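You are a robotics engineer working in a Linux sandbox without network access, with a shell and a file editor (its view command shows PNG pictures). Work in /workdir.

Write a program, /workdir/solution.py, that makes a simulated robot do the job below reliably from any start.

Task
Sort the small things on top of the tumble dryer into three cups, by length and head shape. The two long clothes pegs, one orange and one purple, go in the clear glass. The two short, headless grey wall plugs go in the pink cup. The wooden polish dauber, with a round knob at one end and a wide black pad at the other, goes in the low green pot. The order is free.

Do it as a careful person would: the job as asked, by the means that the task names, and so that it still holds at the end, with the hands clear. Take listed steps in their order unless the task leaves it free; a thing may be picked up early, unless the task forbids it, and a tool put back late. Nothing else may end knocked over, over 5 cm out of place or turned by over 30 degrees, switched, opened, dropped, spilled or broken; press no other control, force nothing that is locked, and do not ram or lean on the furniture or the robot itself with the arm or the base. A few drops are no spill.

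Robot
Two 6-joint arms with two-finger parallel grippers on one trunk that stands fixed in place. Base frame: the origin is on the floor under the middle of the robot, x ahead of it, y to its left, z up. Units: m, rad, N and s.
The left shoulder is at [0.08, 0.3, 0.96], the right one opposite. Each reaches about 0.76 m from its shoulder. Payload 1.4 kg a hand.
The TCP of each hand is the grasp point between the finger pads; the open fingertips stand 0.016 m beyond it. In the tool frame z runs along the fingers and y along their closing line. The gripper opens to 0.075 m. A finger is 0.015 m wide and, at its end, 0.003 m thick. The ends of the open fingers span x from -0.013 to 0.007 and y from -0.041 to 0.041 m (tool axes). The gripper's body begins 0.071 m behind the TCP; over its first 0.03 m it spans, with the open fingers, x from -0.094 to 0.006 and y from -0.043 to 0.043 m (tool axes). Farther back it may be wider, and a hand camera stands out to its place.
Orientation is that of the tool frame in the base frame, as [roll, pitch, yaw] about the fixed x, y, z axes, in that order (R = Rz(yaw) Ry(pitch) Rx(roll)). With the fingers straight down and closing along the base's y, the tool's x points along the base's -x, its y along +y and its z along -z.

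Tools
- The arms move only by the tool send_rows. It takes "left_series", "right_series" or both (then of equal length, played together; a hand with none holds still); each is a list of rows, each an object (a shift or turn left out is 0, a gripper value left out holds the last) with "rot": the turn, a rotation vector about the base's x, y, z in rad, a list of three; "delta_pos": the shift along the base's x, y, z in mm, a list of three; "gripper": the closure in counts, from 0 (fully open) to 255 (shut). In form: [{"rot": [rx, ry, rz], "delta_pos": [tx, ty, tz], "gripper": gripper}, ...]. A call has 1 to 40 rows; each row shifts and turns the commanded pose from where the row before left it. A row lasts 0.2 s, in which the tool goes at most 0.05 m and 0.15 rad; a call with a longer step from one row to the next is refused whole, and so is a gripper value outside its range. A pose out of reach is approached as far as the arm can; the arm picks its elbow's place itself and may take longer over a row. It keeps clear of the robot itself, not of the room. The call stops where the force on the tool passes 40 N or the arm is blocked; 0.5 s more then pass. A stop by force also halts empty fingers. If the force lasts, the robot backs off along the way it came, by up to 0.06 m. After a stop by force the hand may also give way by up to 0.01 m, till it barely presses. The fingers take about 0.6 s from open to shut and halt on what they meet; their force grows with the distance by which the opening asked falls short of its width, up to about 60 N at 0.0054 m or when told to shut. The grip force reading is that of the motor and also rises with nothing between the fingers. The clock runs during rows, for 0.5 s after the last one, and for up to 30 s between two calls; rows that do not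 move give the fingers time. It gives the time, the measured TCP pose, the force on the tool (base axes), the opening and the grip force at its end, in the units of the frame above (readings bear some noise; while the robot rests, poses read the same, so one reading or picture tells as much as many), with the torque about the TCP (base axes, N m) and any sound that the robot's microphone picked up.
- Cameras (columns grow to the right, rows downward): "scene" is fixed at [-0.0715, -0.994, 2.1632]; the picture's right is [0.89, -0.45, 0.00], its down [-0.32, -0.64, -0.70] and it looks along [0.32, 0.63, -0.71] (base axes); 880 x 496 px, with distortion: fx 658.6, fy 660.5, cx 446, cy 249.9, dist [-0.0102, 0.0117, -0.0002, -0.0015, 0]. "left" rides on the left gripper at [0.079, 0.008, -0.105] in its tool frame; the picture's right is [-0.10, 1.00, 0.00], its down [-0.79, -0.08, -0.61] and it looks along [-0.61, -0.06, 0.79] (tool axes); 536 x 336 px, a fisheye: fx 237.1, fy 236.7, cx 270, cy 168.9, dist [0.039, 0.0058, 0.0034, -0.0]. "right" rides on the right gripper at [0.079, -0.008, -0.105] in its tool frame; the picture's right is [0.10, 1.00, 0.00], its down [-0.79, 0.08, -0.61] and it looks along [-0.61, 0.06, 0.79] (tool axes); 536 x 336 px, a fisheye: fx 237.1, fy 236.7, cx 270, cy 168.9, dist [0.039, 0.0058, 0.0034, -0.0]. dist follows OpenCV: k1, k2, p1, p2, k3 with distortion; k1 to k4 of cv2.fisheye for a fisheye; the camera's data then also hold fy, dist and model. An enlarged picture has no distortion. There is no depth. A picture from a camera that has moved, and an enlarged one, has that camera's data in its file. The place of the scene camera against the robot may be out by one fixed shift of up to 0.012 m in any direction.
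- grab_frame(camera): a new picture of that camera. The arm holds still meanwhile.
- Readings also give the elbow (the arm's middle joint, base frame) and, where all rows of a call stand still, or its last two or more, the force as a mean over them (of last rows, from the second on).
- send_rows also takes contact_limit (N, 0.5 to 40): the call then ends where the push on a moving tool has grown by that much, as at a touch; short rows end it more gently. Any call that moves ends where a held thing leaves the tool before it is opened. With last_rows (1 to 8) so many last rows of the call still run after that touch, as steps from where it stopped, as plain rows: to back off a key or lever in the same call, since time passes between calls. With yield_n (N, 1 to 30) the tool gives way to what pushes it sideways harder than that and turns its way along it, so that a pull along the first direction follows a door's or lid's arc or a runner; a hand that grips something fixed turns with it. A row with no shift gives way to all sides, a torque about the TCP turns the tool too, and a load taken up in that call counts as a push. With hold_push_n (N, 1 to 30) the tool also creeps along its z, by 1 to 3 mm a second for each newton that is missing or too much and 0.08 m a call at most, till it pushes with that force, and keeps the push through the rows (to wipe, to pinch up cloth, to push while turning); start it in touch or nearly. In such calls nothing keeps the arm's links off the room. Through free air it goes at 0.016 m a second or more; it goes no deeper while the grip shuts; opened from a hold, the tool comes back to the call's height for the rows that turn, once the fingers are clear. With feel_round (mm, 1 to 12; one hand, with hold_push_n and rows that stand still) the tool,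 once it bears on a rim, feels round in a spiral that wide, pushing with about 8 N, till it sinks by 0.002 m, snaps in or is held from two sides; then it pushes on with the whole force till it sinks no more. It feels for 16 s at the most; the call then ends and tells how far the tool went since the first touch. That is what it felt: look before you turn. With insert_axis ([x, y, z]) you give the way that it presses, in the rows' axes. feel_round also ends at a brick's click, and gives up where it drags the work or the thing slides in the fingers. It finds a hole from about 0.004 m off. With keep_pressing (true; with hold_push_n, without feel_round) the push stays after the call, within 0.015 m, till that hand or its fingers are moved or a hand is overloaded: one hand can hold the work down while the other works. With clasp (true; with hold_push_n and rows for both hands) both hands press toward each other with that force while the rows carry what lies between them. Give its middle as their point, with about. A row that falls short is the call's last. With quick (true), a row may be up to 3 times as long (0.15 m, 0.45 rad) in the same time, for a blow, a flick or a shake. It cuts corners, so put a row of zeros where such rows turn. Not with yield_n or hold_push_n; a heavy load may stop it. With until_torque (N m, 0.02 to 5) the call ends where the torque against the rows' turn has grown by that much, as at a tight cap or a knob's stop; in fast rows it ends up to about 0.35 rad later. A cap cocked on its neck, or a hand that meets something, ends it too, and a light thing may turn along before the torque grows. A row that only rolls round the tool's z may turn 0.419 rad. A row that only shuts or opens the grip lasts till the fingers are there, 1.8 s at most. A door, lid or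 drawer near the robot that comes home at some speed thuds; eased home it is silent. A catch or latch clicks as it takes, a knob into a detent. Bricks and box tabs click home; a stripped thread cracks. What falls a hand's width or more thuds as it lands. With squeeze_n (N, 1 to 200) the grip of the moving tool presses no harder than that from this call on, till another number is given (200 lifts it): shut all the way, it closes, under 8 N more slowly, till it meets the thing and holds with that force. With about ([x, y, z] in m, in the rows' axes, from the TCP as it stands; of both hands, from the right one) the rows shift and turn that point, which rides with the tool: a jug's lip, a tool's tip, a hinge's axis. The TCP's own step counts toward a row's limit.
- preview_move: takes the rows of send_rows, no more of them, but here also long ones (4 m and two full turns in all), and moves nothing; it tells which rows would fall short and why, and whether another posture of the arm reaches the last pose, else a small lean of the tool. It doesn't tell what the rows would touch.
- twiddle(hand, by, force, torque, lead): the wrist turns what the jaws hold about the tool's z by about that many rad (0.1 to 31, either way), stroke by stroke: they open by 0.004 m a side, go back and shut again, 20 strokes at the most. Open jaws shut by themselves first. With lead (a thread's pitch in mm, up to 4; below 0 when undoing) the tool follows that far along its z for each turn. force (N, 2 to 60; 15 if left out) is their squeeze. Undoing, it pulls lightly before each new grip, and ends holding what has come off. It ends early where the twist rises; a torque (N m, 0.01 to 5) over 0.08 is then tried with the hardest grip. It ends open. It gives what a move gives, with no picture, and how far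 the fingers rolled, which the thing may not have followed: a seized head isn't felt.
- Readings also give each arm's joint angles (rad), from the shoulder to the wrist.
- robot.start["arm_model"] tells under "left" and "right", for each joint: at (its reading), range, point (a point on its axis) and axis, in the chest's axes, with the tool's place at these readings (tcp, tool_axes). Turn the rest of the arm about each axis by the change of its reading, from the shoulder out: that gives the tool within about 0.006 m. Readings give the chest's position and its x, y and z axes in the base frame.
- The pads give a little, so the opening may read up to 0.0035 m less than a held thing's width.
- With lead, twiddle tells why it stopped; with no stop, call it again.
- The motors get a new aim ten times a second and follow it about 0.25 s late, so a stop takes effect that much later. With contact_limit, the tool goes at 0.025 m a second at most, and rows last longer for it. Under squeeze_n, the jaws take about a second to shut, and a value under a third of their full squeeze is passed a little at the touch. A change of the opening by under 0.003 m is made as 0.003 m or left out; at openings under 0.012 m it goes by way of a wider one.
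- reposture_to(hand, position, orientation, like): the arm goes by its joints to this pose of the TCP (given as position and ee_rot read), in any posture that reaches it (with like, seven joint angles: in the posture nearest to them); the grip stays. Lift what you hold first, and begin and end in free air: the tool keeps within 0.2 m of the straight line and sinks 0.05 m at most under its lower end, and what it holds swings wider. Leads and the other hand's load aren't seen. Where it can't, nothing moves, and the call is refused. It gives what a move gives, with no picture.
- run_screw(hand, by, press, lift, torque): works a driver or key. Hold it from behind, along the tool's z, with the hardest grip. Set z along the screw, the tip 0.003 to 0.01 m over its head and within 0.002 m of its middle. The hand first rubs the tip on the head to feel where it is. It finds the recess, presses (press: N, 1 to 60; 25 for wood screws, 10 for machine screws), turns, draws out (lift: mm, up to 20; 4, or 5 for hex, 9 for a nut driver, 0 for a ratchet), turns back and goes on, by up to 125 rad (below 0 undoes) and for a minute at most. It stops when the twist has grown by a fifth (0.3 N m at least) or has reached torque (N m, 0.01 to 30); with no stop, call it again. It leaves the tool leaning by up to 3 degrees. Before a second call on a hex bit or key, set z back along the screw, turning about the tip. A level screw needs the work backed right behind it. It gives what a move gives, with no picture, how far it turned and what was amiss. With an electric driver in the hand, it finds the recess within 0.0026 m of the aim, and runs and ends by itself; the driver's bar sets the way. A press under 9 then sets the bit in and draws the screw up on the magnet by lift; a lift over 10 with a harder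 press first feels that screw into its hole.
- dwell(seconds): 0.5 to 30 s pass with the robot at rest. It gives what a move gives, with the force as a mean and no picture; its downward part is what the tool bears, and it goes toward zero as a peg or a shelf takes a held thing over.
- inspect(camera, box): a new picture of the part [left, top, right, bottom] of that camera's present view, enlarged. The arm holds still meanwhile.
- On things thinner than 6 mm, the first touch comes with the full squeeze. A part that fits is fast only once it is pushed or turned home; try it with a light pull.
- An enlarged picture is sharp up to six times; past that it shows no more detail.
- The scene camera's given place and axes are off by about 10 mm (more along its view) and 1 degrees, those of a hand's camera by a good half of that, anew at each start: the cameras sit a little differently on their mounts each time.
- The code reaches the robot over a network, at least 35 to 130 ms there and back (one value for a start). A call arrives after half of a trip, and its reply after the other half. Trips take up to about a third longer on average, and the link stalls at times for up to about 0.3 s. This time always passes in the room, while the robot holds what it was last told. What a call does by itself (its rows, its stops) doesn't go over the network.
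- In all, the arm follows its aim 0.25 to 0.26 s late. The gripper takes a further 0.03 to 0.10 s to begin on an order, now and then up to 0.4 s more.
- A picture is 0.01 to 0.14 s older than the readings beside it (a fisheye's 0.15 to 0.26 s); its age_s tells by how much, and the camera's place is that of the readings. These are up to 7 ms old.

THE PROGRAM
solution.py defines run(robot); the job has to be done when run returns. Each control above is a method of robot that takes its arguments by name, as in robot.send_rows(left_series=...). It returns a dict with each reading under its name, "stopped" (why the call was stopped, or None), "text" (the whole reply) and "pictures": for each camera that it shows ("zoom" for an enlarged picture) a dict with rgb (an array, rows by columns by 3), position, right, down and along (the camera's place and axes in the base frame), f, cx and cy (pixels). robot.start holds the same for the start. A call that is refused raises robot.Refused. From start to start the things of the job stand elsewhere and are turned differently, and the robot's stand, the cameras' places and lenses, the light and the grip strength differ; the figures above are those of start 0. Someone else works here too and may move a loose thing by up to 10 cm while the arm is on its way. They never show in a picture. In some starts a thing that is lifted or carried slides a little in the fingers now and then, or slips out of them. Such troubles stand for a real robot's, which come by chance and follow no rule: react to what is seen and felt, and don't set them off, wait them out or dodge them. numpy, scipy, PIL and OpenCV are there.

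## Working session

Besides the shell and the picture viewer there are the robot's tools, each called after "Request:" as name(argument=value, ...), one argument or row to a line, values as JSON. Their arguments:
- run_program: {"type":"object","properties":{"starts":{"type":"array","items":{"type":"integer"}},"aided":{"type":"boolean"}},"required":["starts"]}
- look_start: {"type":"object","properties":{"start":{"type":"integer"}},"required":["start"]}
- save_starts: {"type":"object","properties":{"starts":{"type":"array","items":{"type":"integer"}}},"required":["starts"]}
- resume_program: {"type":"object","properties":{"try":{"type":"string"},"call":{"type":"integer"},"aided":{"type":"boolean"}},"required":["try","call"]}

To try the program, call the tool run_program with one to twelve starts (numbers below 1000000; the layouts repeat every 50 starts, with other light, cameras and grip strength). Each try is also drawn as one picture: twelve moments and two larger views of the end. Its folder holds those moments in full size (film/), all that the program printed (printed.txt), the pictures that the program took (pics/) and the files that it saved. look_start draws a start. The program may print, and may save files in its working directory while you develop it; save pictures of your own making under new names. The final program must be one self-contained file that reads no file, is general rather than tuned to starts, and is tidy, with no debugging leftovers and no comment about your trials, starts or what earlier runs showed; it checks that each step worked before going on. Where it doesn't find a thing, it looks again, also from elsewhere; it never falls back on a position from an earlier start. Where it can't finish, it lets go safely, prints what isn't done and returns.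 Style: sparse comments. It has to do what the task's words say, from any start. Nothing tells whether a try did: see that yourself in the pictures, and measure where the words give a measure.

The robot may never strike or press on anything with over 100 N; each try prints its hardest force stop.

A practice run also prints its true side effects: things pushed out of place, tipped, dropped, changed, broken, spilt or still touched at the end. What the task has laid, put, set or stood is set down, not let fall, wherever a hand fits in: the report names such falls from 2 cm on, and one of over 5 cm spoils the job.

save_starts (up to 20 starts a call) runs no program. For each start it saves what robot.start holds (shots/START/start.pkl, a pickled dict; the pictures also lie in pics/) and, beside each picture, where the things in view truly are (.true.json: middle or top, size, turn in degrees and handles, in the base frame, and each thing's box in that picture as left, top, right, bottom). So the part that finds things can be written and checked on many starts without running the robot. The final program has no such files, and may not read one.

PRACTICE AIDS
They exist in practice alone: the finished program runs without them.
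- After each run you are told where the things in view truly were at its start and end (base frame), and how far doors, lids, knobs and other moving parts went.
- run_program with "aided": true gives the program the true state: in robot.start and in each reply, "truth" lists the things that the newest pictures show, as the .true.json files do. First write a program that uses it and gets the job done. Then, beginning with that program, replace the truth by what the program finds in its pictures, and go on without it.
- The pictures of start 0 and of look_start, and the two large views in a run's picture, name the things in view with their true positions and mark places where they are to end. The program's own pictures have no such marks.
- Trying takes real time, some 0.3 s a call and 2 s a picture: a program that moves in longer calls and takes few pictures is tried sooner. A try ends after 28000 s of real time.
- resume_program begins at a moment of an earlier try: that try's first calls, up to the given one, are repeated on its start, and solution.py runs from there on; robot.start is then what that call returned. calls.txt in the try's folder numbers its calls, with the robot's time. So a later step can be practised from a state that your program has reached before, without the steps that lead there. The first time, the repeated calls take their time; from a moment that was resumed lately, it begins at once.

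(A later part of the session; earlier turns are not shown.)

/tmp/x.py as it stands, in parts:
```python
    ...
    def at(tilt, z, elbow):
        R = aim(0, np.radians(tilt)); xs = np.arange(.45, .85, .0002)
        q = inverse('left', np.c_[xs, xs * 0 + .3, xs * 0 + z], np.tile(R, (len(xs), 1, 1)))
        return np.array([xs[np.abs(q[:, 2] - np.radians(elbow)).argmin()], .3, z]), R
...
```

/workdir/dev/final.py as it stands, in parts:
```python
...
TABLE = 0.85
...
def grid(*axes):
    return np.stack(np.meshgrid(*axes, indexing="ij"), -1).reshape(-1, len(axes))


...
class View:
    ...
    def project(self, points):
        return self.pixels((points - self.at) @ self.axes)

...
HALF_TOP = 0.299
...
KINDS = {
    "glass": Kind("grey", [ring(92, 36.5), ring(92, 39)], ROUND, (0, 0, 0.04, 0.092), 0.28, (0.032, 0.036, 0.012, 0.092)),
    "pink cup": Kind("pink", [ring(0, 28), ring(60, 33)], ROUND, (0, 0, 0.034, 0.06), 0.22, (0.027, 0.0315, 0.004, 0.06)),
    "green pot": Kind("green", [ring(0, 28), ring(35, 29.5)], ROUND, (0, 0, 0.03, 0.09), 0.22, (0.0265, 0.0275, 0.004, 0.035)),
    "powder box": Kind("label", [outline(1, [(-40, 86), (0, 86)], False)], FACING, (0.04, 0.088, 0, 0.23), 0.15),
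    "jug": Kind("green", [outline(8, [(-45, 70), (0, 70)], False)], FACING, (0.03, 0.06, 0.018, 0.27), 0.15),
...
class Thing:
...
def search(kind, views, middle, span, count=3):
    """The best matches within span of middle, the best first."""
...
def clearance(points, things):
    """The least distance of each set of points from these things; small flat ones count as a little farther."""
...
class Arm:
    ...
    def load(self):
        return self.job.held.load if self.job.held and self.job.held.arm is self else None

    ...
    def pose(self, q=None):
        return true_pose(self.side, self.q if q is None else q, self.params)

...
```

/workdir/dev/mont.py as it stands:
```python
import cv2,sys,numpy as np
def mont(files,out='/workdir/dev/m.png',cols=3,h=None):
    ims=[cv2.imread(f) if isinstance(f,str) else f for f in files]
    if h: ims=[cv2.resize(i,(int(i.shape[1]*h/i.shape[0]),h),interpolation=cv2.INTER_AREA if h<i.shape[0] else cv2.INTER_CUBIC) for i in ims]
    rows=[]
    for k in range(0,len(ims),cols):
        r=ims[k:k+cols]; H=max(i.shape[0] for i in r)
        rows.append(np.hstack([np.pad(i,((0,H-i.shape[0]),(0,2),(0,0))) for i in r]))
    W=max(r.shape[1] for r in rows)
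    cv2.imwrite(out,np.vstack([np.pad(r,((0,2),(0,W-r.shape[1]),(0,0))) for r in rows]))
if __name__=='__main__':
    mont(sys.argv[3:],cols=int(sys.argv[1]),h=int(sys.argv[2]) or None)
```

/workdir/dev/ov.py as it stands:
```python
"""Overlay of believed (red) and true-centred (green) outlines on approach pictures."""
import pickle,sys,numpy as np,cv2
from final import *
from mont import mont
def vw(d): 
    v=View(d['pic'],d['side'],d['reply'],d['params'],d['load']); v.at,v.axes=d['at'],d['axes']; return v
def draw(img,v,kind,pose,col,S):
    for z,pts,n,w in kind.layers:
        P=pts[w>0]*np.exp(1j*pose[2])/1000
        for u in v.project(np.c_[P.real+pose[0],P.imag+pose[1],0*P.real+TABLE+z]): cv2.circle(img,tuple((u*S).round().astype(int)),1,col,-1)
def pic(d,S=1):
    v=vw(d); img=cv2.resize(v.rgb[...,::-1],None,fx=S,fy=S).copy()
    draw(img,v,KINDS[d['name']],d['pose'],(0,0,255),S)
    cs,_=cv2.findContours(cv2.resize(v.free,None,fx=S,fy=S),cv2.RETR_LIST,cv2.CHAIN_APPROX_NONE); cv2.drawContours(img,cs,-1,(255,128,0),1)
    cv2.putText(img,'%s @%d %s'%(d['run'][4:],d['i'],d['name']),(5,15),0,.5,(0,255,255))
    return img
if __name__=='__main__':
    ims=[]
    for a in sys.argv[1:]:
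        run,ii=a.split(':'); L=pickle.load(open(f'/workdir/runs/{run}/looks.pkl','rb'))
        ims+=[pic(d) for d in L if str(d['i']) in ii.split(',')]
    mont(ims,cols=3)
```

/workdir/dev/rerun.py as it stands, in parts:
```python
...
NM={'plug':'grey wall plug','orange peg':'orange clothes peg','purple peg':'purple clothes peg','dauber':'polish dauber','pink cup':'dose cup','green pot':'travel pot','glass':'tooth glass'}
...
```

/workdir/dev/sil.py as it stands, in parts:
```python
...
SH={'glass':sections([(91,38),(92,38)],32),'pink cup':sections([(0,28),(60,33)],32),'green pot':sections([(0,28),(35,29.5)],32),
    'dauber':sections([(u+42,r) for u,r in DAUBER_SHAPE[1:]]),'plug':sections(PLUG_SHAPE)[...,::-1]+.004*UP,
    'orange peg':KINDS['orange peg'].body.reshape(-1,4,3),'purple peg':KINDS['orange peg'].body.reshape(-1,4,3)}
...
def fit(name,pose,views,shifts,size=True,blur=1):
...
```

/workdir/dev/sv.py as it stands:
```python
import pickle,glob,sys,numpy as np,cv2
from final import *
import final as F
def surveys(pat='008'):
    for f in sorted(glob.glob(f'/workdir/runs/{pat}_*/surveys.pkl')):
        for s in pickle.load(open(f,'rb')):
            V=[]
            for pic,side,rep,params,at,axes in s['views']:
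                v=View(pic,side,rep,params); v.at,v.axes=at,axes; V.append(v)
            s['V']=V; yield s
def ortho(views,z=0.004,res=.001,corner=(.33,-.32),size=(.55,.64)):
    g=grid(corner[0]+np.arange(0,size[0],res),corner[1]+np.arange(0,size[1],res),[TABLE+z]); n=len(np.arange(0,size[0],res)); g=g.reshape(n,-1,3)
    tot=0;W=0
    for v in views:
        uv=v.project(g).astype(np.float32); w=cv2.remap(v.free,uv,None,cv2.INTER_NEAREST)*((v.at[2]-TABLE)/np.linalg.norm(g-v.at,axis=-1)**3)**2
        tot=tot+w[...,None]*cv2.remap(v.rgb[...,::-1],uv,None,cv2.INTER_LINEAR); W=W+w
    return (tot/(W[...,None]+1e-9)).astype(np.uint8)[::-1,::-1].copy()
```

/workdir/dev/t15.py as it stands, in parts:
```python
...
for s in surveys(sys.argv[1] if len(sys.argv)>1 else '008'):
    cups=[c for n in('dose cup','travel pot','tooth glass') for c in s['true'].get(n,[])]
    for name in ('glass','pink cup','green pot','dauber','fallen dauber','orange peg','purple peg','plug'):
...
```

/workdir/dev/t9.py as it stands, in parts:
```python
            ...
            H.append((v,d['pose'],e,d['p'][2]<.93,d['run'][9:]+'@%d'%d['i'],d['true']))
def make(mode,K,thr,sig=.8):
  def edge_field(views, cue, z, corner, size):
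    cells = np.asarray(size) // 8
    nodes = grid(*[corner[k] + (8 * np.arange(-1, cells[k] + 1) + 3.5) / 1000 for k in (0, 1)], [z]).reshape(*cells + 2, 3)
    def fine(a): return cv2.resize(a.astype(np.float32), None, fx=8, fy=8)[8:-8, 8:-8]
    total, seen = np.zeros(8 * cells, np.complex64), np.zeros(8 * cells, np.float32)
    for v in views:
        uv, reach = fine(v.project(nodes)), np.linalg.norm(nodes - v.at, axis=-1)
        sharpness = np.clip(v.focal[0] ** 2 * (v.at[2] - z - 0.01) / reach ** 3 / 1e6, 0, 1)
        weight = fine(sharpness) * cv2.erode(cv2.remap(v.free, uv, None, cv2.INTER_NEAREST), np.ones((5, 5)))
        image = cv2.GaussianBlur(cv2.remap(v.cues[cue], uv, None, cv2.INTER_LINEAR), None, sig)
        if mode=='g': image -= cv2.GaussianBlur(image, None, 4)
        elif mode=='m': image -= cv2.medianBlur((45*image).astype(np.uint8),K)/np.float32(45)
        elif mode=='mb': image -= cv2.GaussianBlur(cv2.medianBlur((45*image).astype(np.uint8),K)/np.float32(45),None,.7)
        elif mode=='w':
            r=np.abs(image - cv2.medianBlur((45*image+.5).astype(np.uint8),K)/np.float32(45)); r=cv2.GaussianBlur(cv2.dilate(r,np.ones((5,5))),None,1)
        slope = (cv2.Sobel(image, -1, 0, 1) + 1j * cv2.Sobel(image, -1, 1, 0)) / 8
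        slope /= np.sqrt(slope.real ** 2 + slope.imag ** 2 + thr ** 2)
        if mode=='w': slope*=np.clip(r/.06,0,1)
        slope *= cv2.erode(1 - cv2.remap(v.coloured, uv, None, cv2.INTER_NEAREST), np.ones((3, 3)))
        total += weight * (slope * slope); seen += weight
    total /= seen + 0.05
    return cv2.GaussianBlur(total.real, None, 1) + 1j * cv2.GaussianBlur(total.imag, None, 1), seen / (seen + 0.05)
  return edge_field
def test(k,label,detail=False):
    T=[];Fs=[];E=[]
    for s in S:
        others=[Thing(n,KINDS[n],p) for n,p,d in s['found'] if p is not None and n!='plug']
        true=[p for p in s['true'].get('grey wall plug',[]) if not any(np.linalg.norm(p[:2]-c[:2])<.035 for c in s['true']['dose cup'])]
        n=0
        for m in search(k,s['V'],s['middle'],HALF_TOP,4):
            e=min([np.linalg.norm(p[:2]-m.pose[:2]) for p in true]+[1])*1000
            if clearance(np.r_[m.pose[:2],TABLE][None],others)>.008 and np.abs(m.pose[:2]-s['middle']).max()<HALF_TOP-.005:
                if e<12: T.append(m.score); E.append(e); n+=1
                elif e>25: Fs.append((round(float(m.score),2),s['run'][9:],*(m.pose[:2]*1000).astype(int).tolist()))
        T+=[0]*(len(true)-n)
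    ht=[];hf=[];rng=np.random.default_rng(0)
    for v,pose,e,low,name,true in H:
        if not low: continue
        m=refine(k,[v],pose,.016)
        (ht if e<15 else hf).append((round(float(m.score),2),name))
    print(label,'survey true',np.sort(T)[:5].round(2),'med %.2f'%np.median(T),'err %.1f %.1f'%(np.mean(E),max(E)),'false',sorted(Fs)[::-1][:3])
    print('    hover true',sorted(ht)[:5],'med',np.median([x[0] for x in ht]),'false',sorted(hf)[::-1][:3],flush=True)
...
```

View /workdir/dev/m.png

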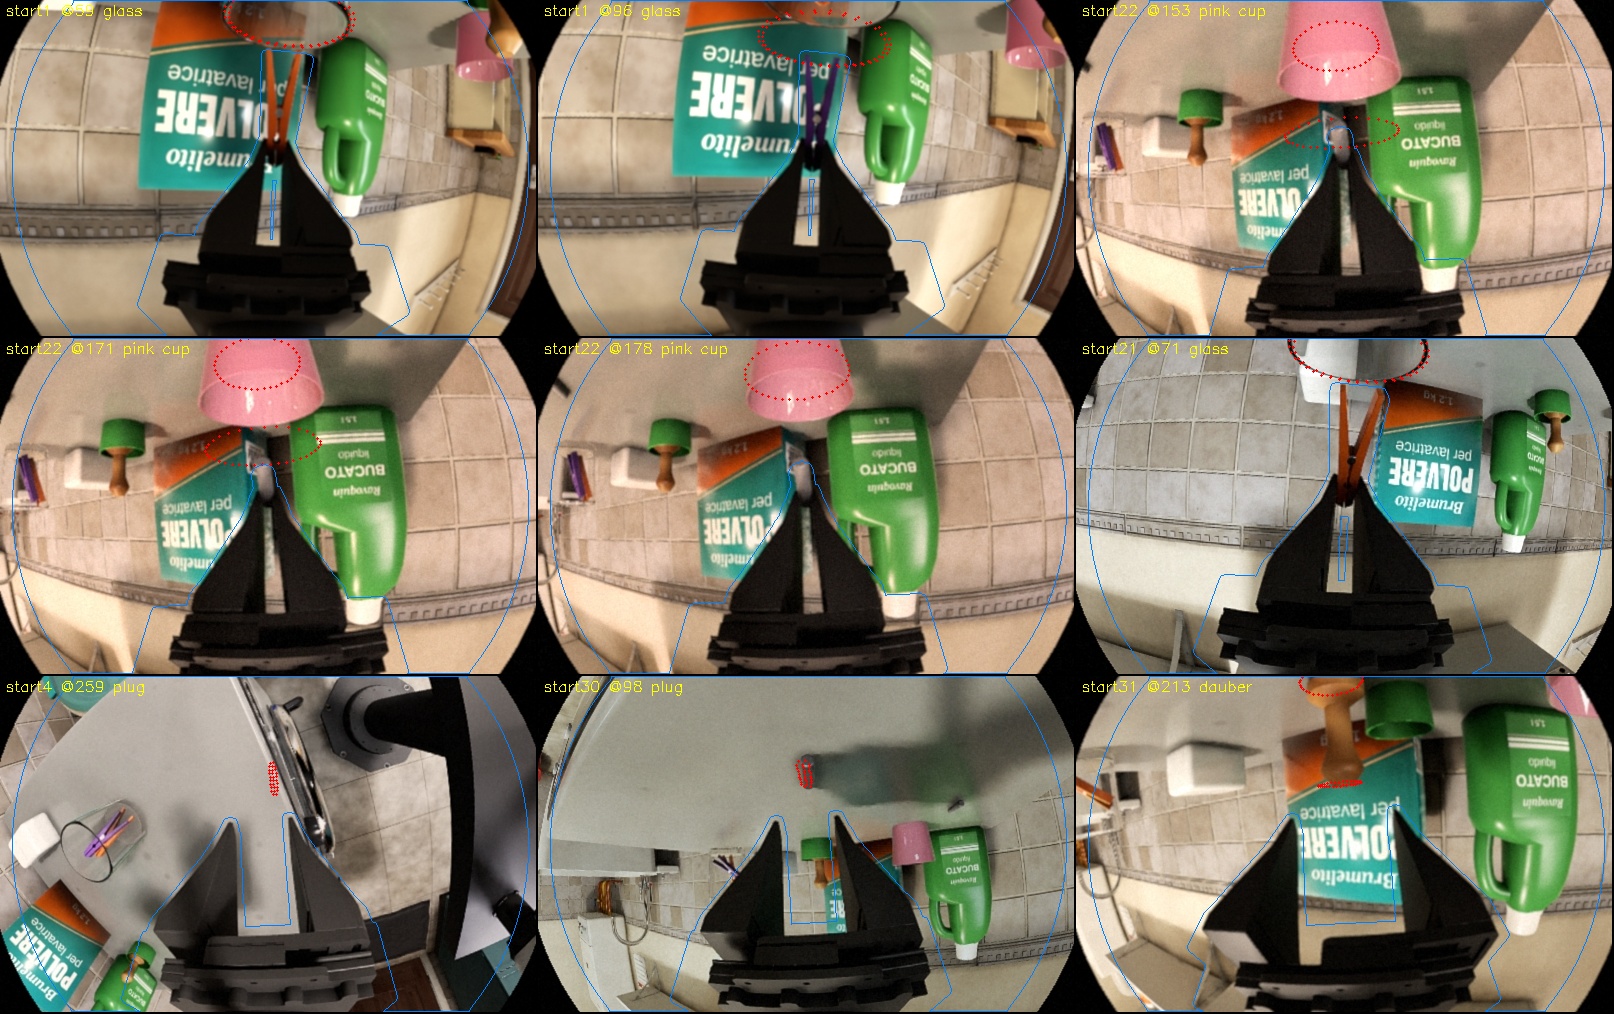

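```bash
cd /workdir/dev; cat > t16.py <<'EOF'
from sil import *
import t9 as _t if False else None
EOF
cat > t16.py <<'EOF'
from sil import *
import final as F
src=open('t9.py').read(); exec(src[src.index('def make('):src.index('def test(')])
ef0=F.edge_field; ef1=make('mb',15,.015); F.edge_field=lambda views,cue,*a:(ef1 if cue=='plain' else ef0)(views,cue,*a)
a=np.arange(-.008,.0081,.001); shifts=grid(a,a,[0]); out=[]
for s in surveys():
    cups=[c for n in('dose cup','travel pot','tooth glass') for c in s['true'].get(n,[])]
    for name in SH:
        k=KINDS[name]; true=s['true'].get(NM[name],[])
        if not k.hollow: true=[p for p in true if not any(np.linalg.norm(p[:2]-c[:2])<.035 for c in cups)]
        others=[]
        for n,p,d in s['found']:
            if n==name: break
            if p is not None: others.append(Thing(n,KINDS[n],p))
        for m in search(k,s['V'],s['middle'],HALF_TOP,4):
            if clearance(np.r_[m.pose[:2],TABLE][None],others)>.008 and np.abs(m.pose[:2]-s['middle']).max()<HALF_TOP:
                t=min(true,key=lambda p:np.linalg.norm(p[:2]-m.pose[:2]))[:2] if true else np.zeros(2); r=[]
                if 'peg' in name: t=t+.0045*np.array([-np.sin(m.pose[2]),np.cos(m.pose[2])])
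                for size in (0,1):
                    tot,seen,whole=fit(name,m.pose,s['V'],shifts,size); sc=tot/(seen+20); i=sc.argmax(); r.append((sc[i],(m.pose[:2]+shifts[i,:2]-t)*1000))
                out.append((name,'%s@%d'%(s['run'][9:],s['i']),m.score,(m.pose[:2]-t)*1000,r,m.pose))
pickle.dump(out,open('/tmp/t16.pkl','wb'))
EOF
cat > t17.py <<'EOF'
import pickle,numpy as np
np.set_printoptions(precision=1,suppress=True)
out=pickle.load(open('/tmp/t16.pkl','rb'))
for name in dict.fromkeys(o[0] for o in out):
    L=[o for o in out if o[0]==name]; T=[o for o in L if np.linalg.norm(o[3])<12]; Fa=[o for o in L if np.linalg.norm(o[3])>25]
    T=[o for o in T if name=='plug' or o[2]==max(x[2] for x in T if x[1]==o[1])]
    print(name,len(T),'rect true %.2f false %.2f'%(min(o[2] for o in T),max(o[2] for o in Fa)),'| sil true',' '.join('%.2f'%x for x in sorted(o[4][1][0] for o in T)[:4]),'med %.2f'%np.median([o[4][1][0] for o in T]),'false',' '.join('%.2f:%s'%x for x in sorted(((o[4][1][0],o[1]) for o in Fa),reverse=True)[:3]))
    for lab,E in (('rect',[o[3] for o in T]),('sil0',[o[4][0][1] for o in T]),('sil1',[o[4][1][1] for o in T])): E=np.array(E); print('     ',lab,E.mean(0),E.std(0),np.abs(E).max(0),end='')
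    print()
EOF
export OMP_NUM_THREADS=1 OPENBLAS_NUM_THREADS=1; time python t16.py; python t17.py
```

```text
glass 35 rect true 0.34 false 0.25 | sil true 0.26 0.28 0.28 0.35 med 0.53 false 0.28:21@127 0.27:22@289 0.27:21@269
      rect [-0.2 -0.7] [1.3 1.2] [5. 4.]      sil0 [ 0.3 -0.9] [1.5 1.3] [5. 4.]      sil1 [ 0.3 -0.9] [1.5 1.3] [5. 4.]
pink cup 35 rect true 0.30 false 0.13 | sil true 0.62 0.62 0.63 0.64 med 0.76 false 0.38:15@159 0.23:8@157 0.22:8@26
      rect [-0.5  1.4] [2.5 1.4] [8. 4.]      sil0 [0.2 1.2] [1.9 1.2] [7. 4.]      sil1 [0.3 1.2] [1.7 1.2] [6. 4.]
green pot 35 rect true 0.17 false 0.22 | sil true 0.51 0.55 0.55 0.55 med 0.62 false 0.47:10@26 0.46:10@167 0.45:15@26
      rect [-1.7  0.6] [2.3 2. ] [6. 5.]      sil0 [-0.5  0.3] [1.7 1.3] [4. 3.]      sil1 [-0.5  0.3] [1.7 1.2] [4. 3.]
dauber 12 rect true 0.44 false 0.23 | sil true 0.66 0.66 0.68 0.68 med 0.72 false 0.46:15@137 0.44:15@207 0.43:15@263
      rect [-0.3  0.4] [2.2 1.6] [4. 3.]      sil0 [0.2 0.2] [1.1 1.1] [2. 2.]      sil1 [0.2 0.2] [1.1 1.1] [2. 2.]
plug 42 rect true 0.32 false 0.22 | sil true 0.39 0.41 0.41 0.43 med 0.49 false 0.28:4@196 0.25:15@229 0.24:10@167
      rect [-0.7  0.6] [1.3 1.3] [4. 3.]      sil0 [-0.3  0.8] [1.4 1.4] [3. 4.]      sil1 [-0.3  0.8] [1.3 1.3] [3. 4.]
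orange peg 11 rect true 0.48 false 0.28 | sil true 0.58 0.69 0.69 0.70 med 0.72 false 0.38:4@26 0.35:31@61 0.31:30@26
      rect [ 0.  -0.4] [1. 1.] [1.5 2.2]      sil0 [ 0.  -0.3] [1.1 1.3] [1.9 2.3]      sil1 [ 0.  -0.3] [1.1 1.3] [1.9 2.3]
purple peg 16 rect true 0.49 false 0.28 | sil true 0.54 0.55 0.57 0.59 med 0.64 false 0.34:31@26 0.33:10@26 0.31:8@26
      rect [-0.4 -0.4] [1.1 1.1] [2.  2.3]      sil0 [-0.9 -0.7] [1.4 1.4] [2.9 4.3]      sil1 [-0.9 -0.7] [1.4 1.4] [2.9 4.3]
real	1m32.926s
user	1m38.280s
sys	0m4.276s
```

```bash
cd /workdir/dev; cat > t18.py <<'EOF'
import pickle,numpy as np
out=pickle.load(open('/tmp/t16.pkl','rb'))
for name in dict.fromkeys(o[0] for o in out):
    L=[o for o in out if o[0]==name]; T=[o for o in L if np.linalg.norm(o[3])<12]; Fa=[o for o in L if np.linalg.norm(o[3])>25]
    T=[o for o in T if name=='plug' or o[2]==max(x[2] for x in T if x[1]==o[1])]
    f=lambda o:(o[2]+o[4][1][0])/2
    print(name,'true',' '.join('%.2f:%s'%x for x in sorted((f(o),o[1]) for o in T)[:4]),'| false',' '.join('%.2f:%s(%d,%d)'%x for x in sorted(((f(o),o[1],*(o[5][:2]*1000)) for o in Fa),reverse=True)[:5]))
EOF
python t18.py; grep -h STOCK ../runs/008_*/log.txt | grep -o "jug \[[^]]*\]" | uniq -c | tr '\n' ' ' | cut -c1-1500; python - <<'EOF'
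import pickle,glob
for f in sorted(glob.glob('/workdir/runs/008_*/calls.pkl')):
    st,calls=pickle.load(open(f,'rb')); J={}
    for n,k,o in calls[:30]:
        for t in o.get('truth') or []:
            if any(w in t['name'] for w in ('jug','powder','salt')): J[t['name'][:12]]=[round(x*1000) for x in t.get('centre',t.get('top'))[:2]]+[t.get('yaw')]
    print(f.split('/')[3],J)
EOF
```

```text
glass true 0.30:22@289 0.32:22@138 0.33:22@248 0.40:22@26 | false 0.26:21@269(736,164) 0.26:21@298(736,164) 0.26:21@127(736,164) 0.26:21@26(732,161) 0.25:21@221(736,164)
pink cup true 0.46:15@263 0.46:15@207 0.47:15@137 0.48:15@159 | false 0.25:15@159(719,225) 0.16:8@157(546,282) 0.16:8@26(546,285) 0.16:5@26(551,234) 0.13:1@26(620,206)
green pot true 0.34:15@285 0.38:15@207 0.38:15@263 0.39:15@137 | false 0.34:10@26(844,203) 0.33:15@26(851,161) 0.33:10@167(843,203) 0.31:8@26(797,239) 0.31:15@137(847,163)
dauber true 0.55:31@26 0.56:31@61 0.57:15@26 0.57:31@166 | false 0.34:15@137(749,0) 0.32:15@263(750,0) 0.32:15@207(749,0) 0.32:15@285(745,0) 0.24:15@159(832,-87)
plug true 0.35:30@26 0.38:1@26 0.39:15@263 0.40:15@207 | false 0.23:15@159(349,-270) 0.20:4@196(774,-130) 0.19:15@229(349,224) 0.19:10@167(487,-290) 0.19:15@285(351,-106)
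orange peg true 0.53:31@26 0.60:8@26 0.61:22@26 0.63:4@26 | false 0.32:4@26(498,-26) 0.29:31@61(505,-60) 0.28:30@26(478,-22) 0.27:30@171(760,-225) 0.23:31@166(722,113)
purple peg true 0.52:15@26 0.53:22@26 0.57:21@26 0.57:30@26 | false 0.29:31@26(471,-200) 0.28:10@26(530,-233) 0.26:8@26(508,-135) 0.26:1@26(454,-230) 0.26:30@26(584,-193)
      1 jug [797 204 -12]       1 jug [800 204 -10]       1 jug [800 206 -12]       1 jug [880 243  -2]       1 jug [882 243  -2]       1 jug [877 244  -5]       1 jug [888 201  -5]       1 jug [888 202   5]       2 jug [890 200 -10]       2 jug [895 206   7]       3 jug [891 201  -7]       3 jug [897 206  10]       2 jug [890 201  -5]       2 jug [891 201  -7]       3 jug [888 201  -7]       3 jug [897 206   7]       3 jug [892 201  -7]       3 jug [891 202  -5]       1 jug [834 143  -5]       1 jug [831 146   5]       1 jug [822 147  -5]       1 jug [807 147  -7]       2 jug [822 147  -5]       1 jug [807 147  -7]       1 jug [822 147  -5]       1 jug [864 155 -10]       1 jug [868 153  -7]       3 jug [874 153 -12]       1 jug [874 153 -10]       1 jug [874 153 -12]       1 jug [935 197  -7]       1 jug [934 197  -7]       1 jug [932 197  -5]       1 jug [880 300  17]       1 jug [881 300  17]       1 jug [875 298   0]       1 jug [852 298 -12]       1 jug [854 299 -10]       1 jug [922 253  12]       1 jug [929 253   7]       1 jug [931 254   0]       1 jug [930 255   0]       1 jug [928 255   0]       1 jug [930 254   1]       1 jug [928 254   2]       1 jug [930 254   0]       2 jug [811 152  -7]       1 jug [808 150  -7]       1 jug [839 284  14]       1 jug [838 283   9]       1 jug [811 279  -7] 
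008_start1 {'salt block': [724, -190, -88.0], 'laundry liqu': [794, 200, -100.0], 'washing powd': [814, -10, -85.0]}
008_start10 {'laundry liqu': [855, 241, -100.0], 'washing powd': [875, 31, -85.0], 'salt block': [785, -149, -88.0]}
008_start15 {'laundry liqu': [862, 200, -100.0], 'washing powd': [882, -10, -85.0], 'salt block': [792, -190, -88.0]}
008_start21 {'laundry liqu': [805, 149, -100.0], 'washing powd': [825, -61, -85.0], 'salt block': [735, -241, -88.0]}
008_start22 {'laundry liqu': [864, 150, -100.0], 'washing powd': [884, -60, -85.0], 'salt block': [794, -240, -88.0]}
008_start30 {'laundry liqu': [911, 200, -100.0], 'salt block': [841, -190, -88.0], 'washing powd': [931, -10, -85.0]}
008_start31 {'washing powd': [875, 85, -85.0], 'laundry liqu': [855, 295, -100.0], 'salt block': [785, -95, -88.0]}
008_start4 {'laundry liqu': [901, 250, -100.0], 'salt block': [831, -140, -88.0], 'washing powd': [921, 40, -85.0]}
008_start5 {'salt block': [735, -240, -88.0], 'laundry liqu': [805, 150, -100.0], 'washing powd': [825, -60, -85.0]}
008_start8 {'laundry liqu': [805, 279, -100.0], 'washing powd': [825, 69, -85.0], 'salt block': [735, -111, -88.0]}
```

```bash
cd /workdir/dev; cat > t19.py <<'EOF'
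from sv import *
from mont import mont
ims=[]
for s in surveys():
    key=(s['run'][4:],s['i'])
    if key in (('start22',289),('start21',269),('start15',159),('start1',188)):
        c=(.736,.164) if key[0]=='start21' else s['true']['tooth glass'][0]
        L=[]
        for v in s['V']:
            g=grid(c[0]+np.arange(-.06,.06,.0008),c[1]+np.arange(-.06,.06,.0008),[TABLE+.092]); n=int(len(g)**.5); uv=v.project(g).reshape(n,n,2).astype(np.float32)
            im=cv2.remap(v.rgb[...,::-1],uv,None,cv2.INTER_LINEAR); fr=cv2.remap(v.free,uv,None,cv2.INTER_NEAREST); im[fr==0]=0
            d=np.linalg.norm(np.r_[c[:2],TABLE+.092]-v.at); w=min(1,v.focal[0]**2*(v.at[2]-TABLE-.102)/d**3/1e6); im=im[::-1,::-1].copy(); cv2.putText(im,'%.2f'%w,(2,12),0,.4,(0,255,255)); L.append((-w*fr.mean(),len(L),im))
        ims+=[x[2] for x in sorted(L)[:7]]
mont(ims,cols=7)
EOF
python t19.py
```

```text
(no output)
```

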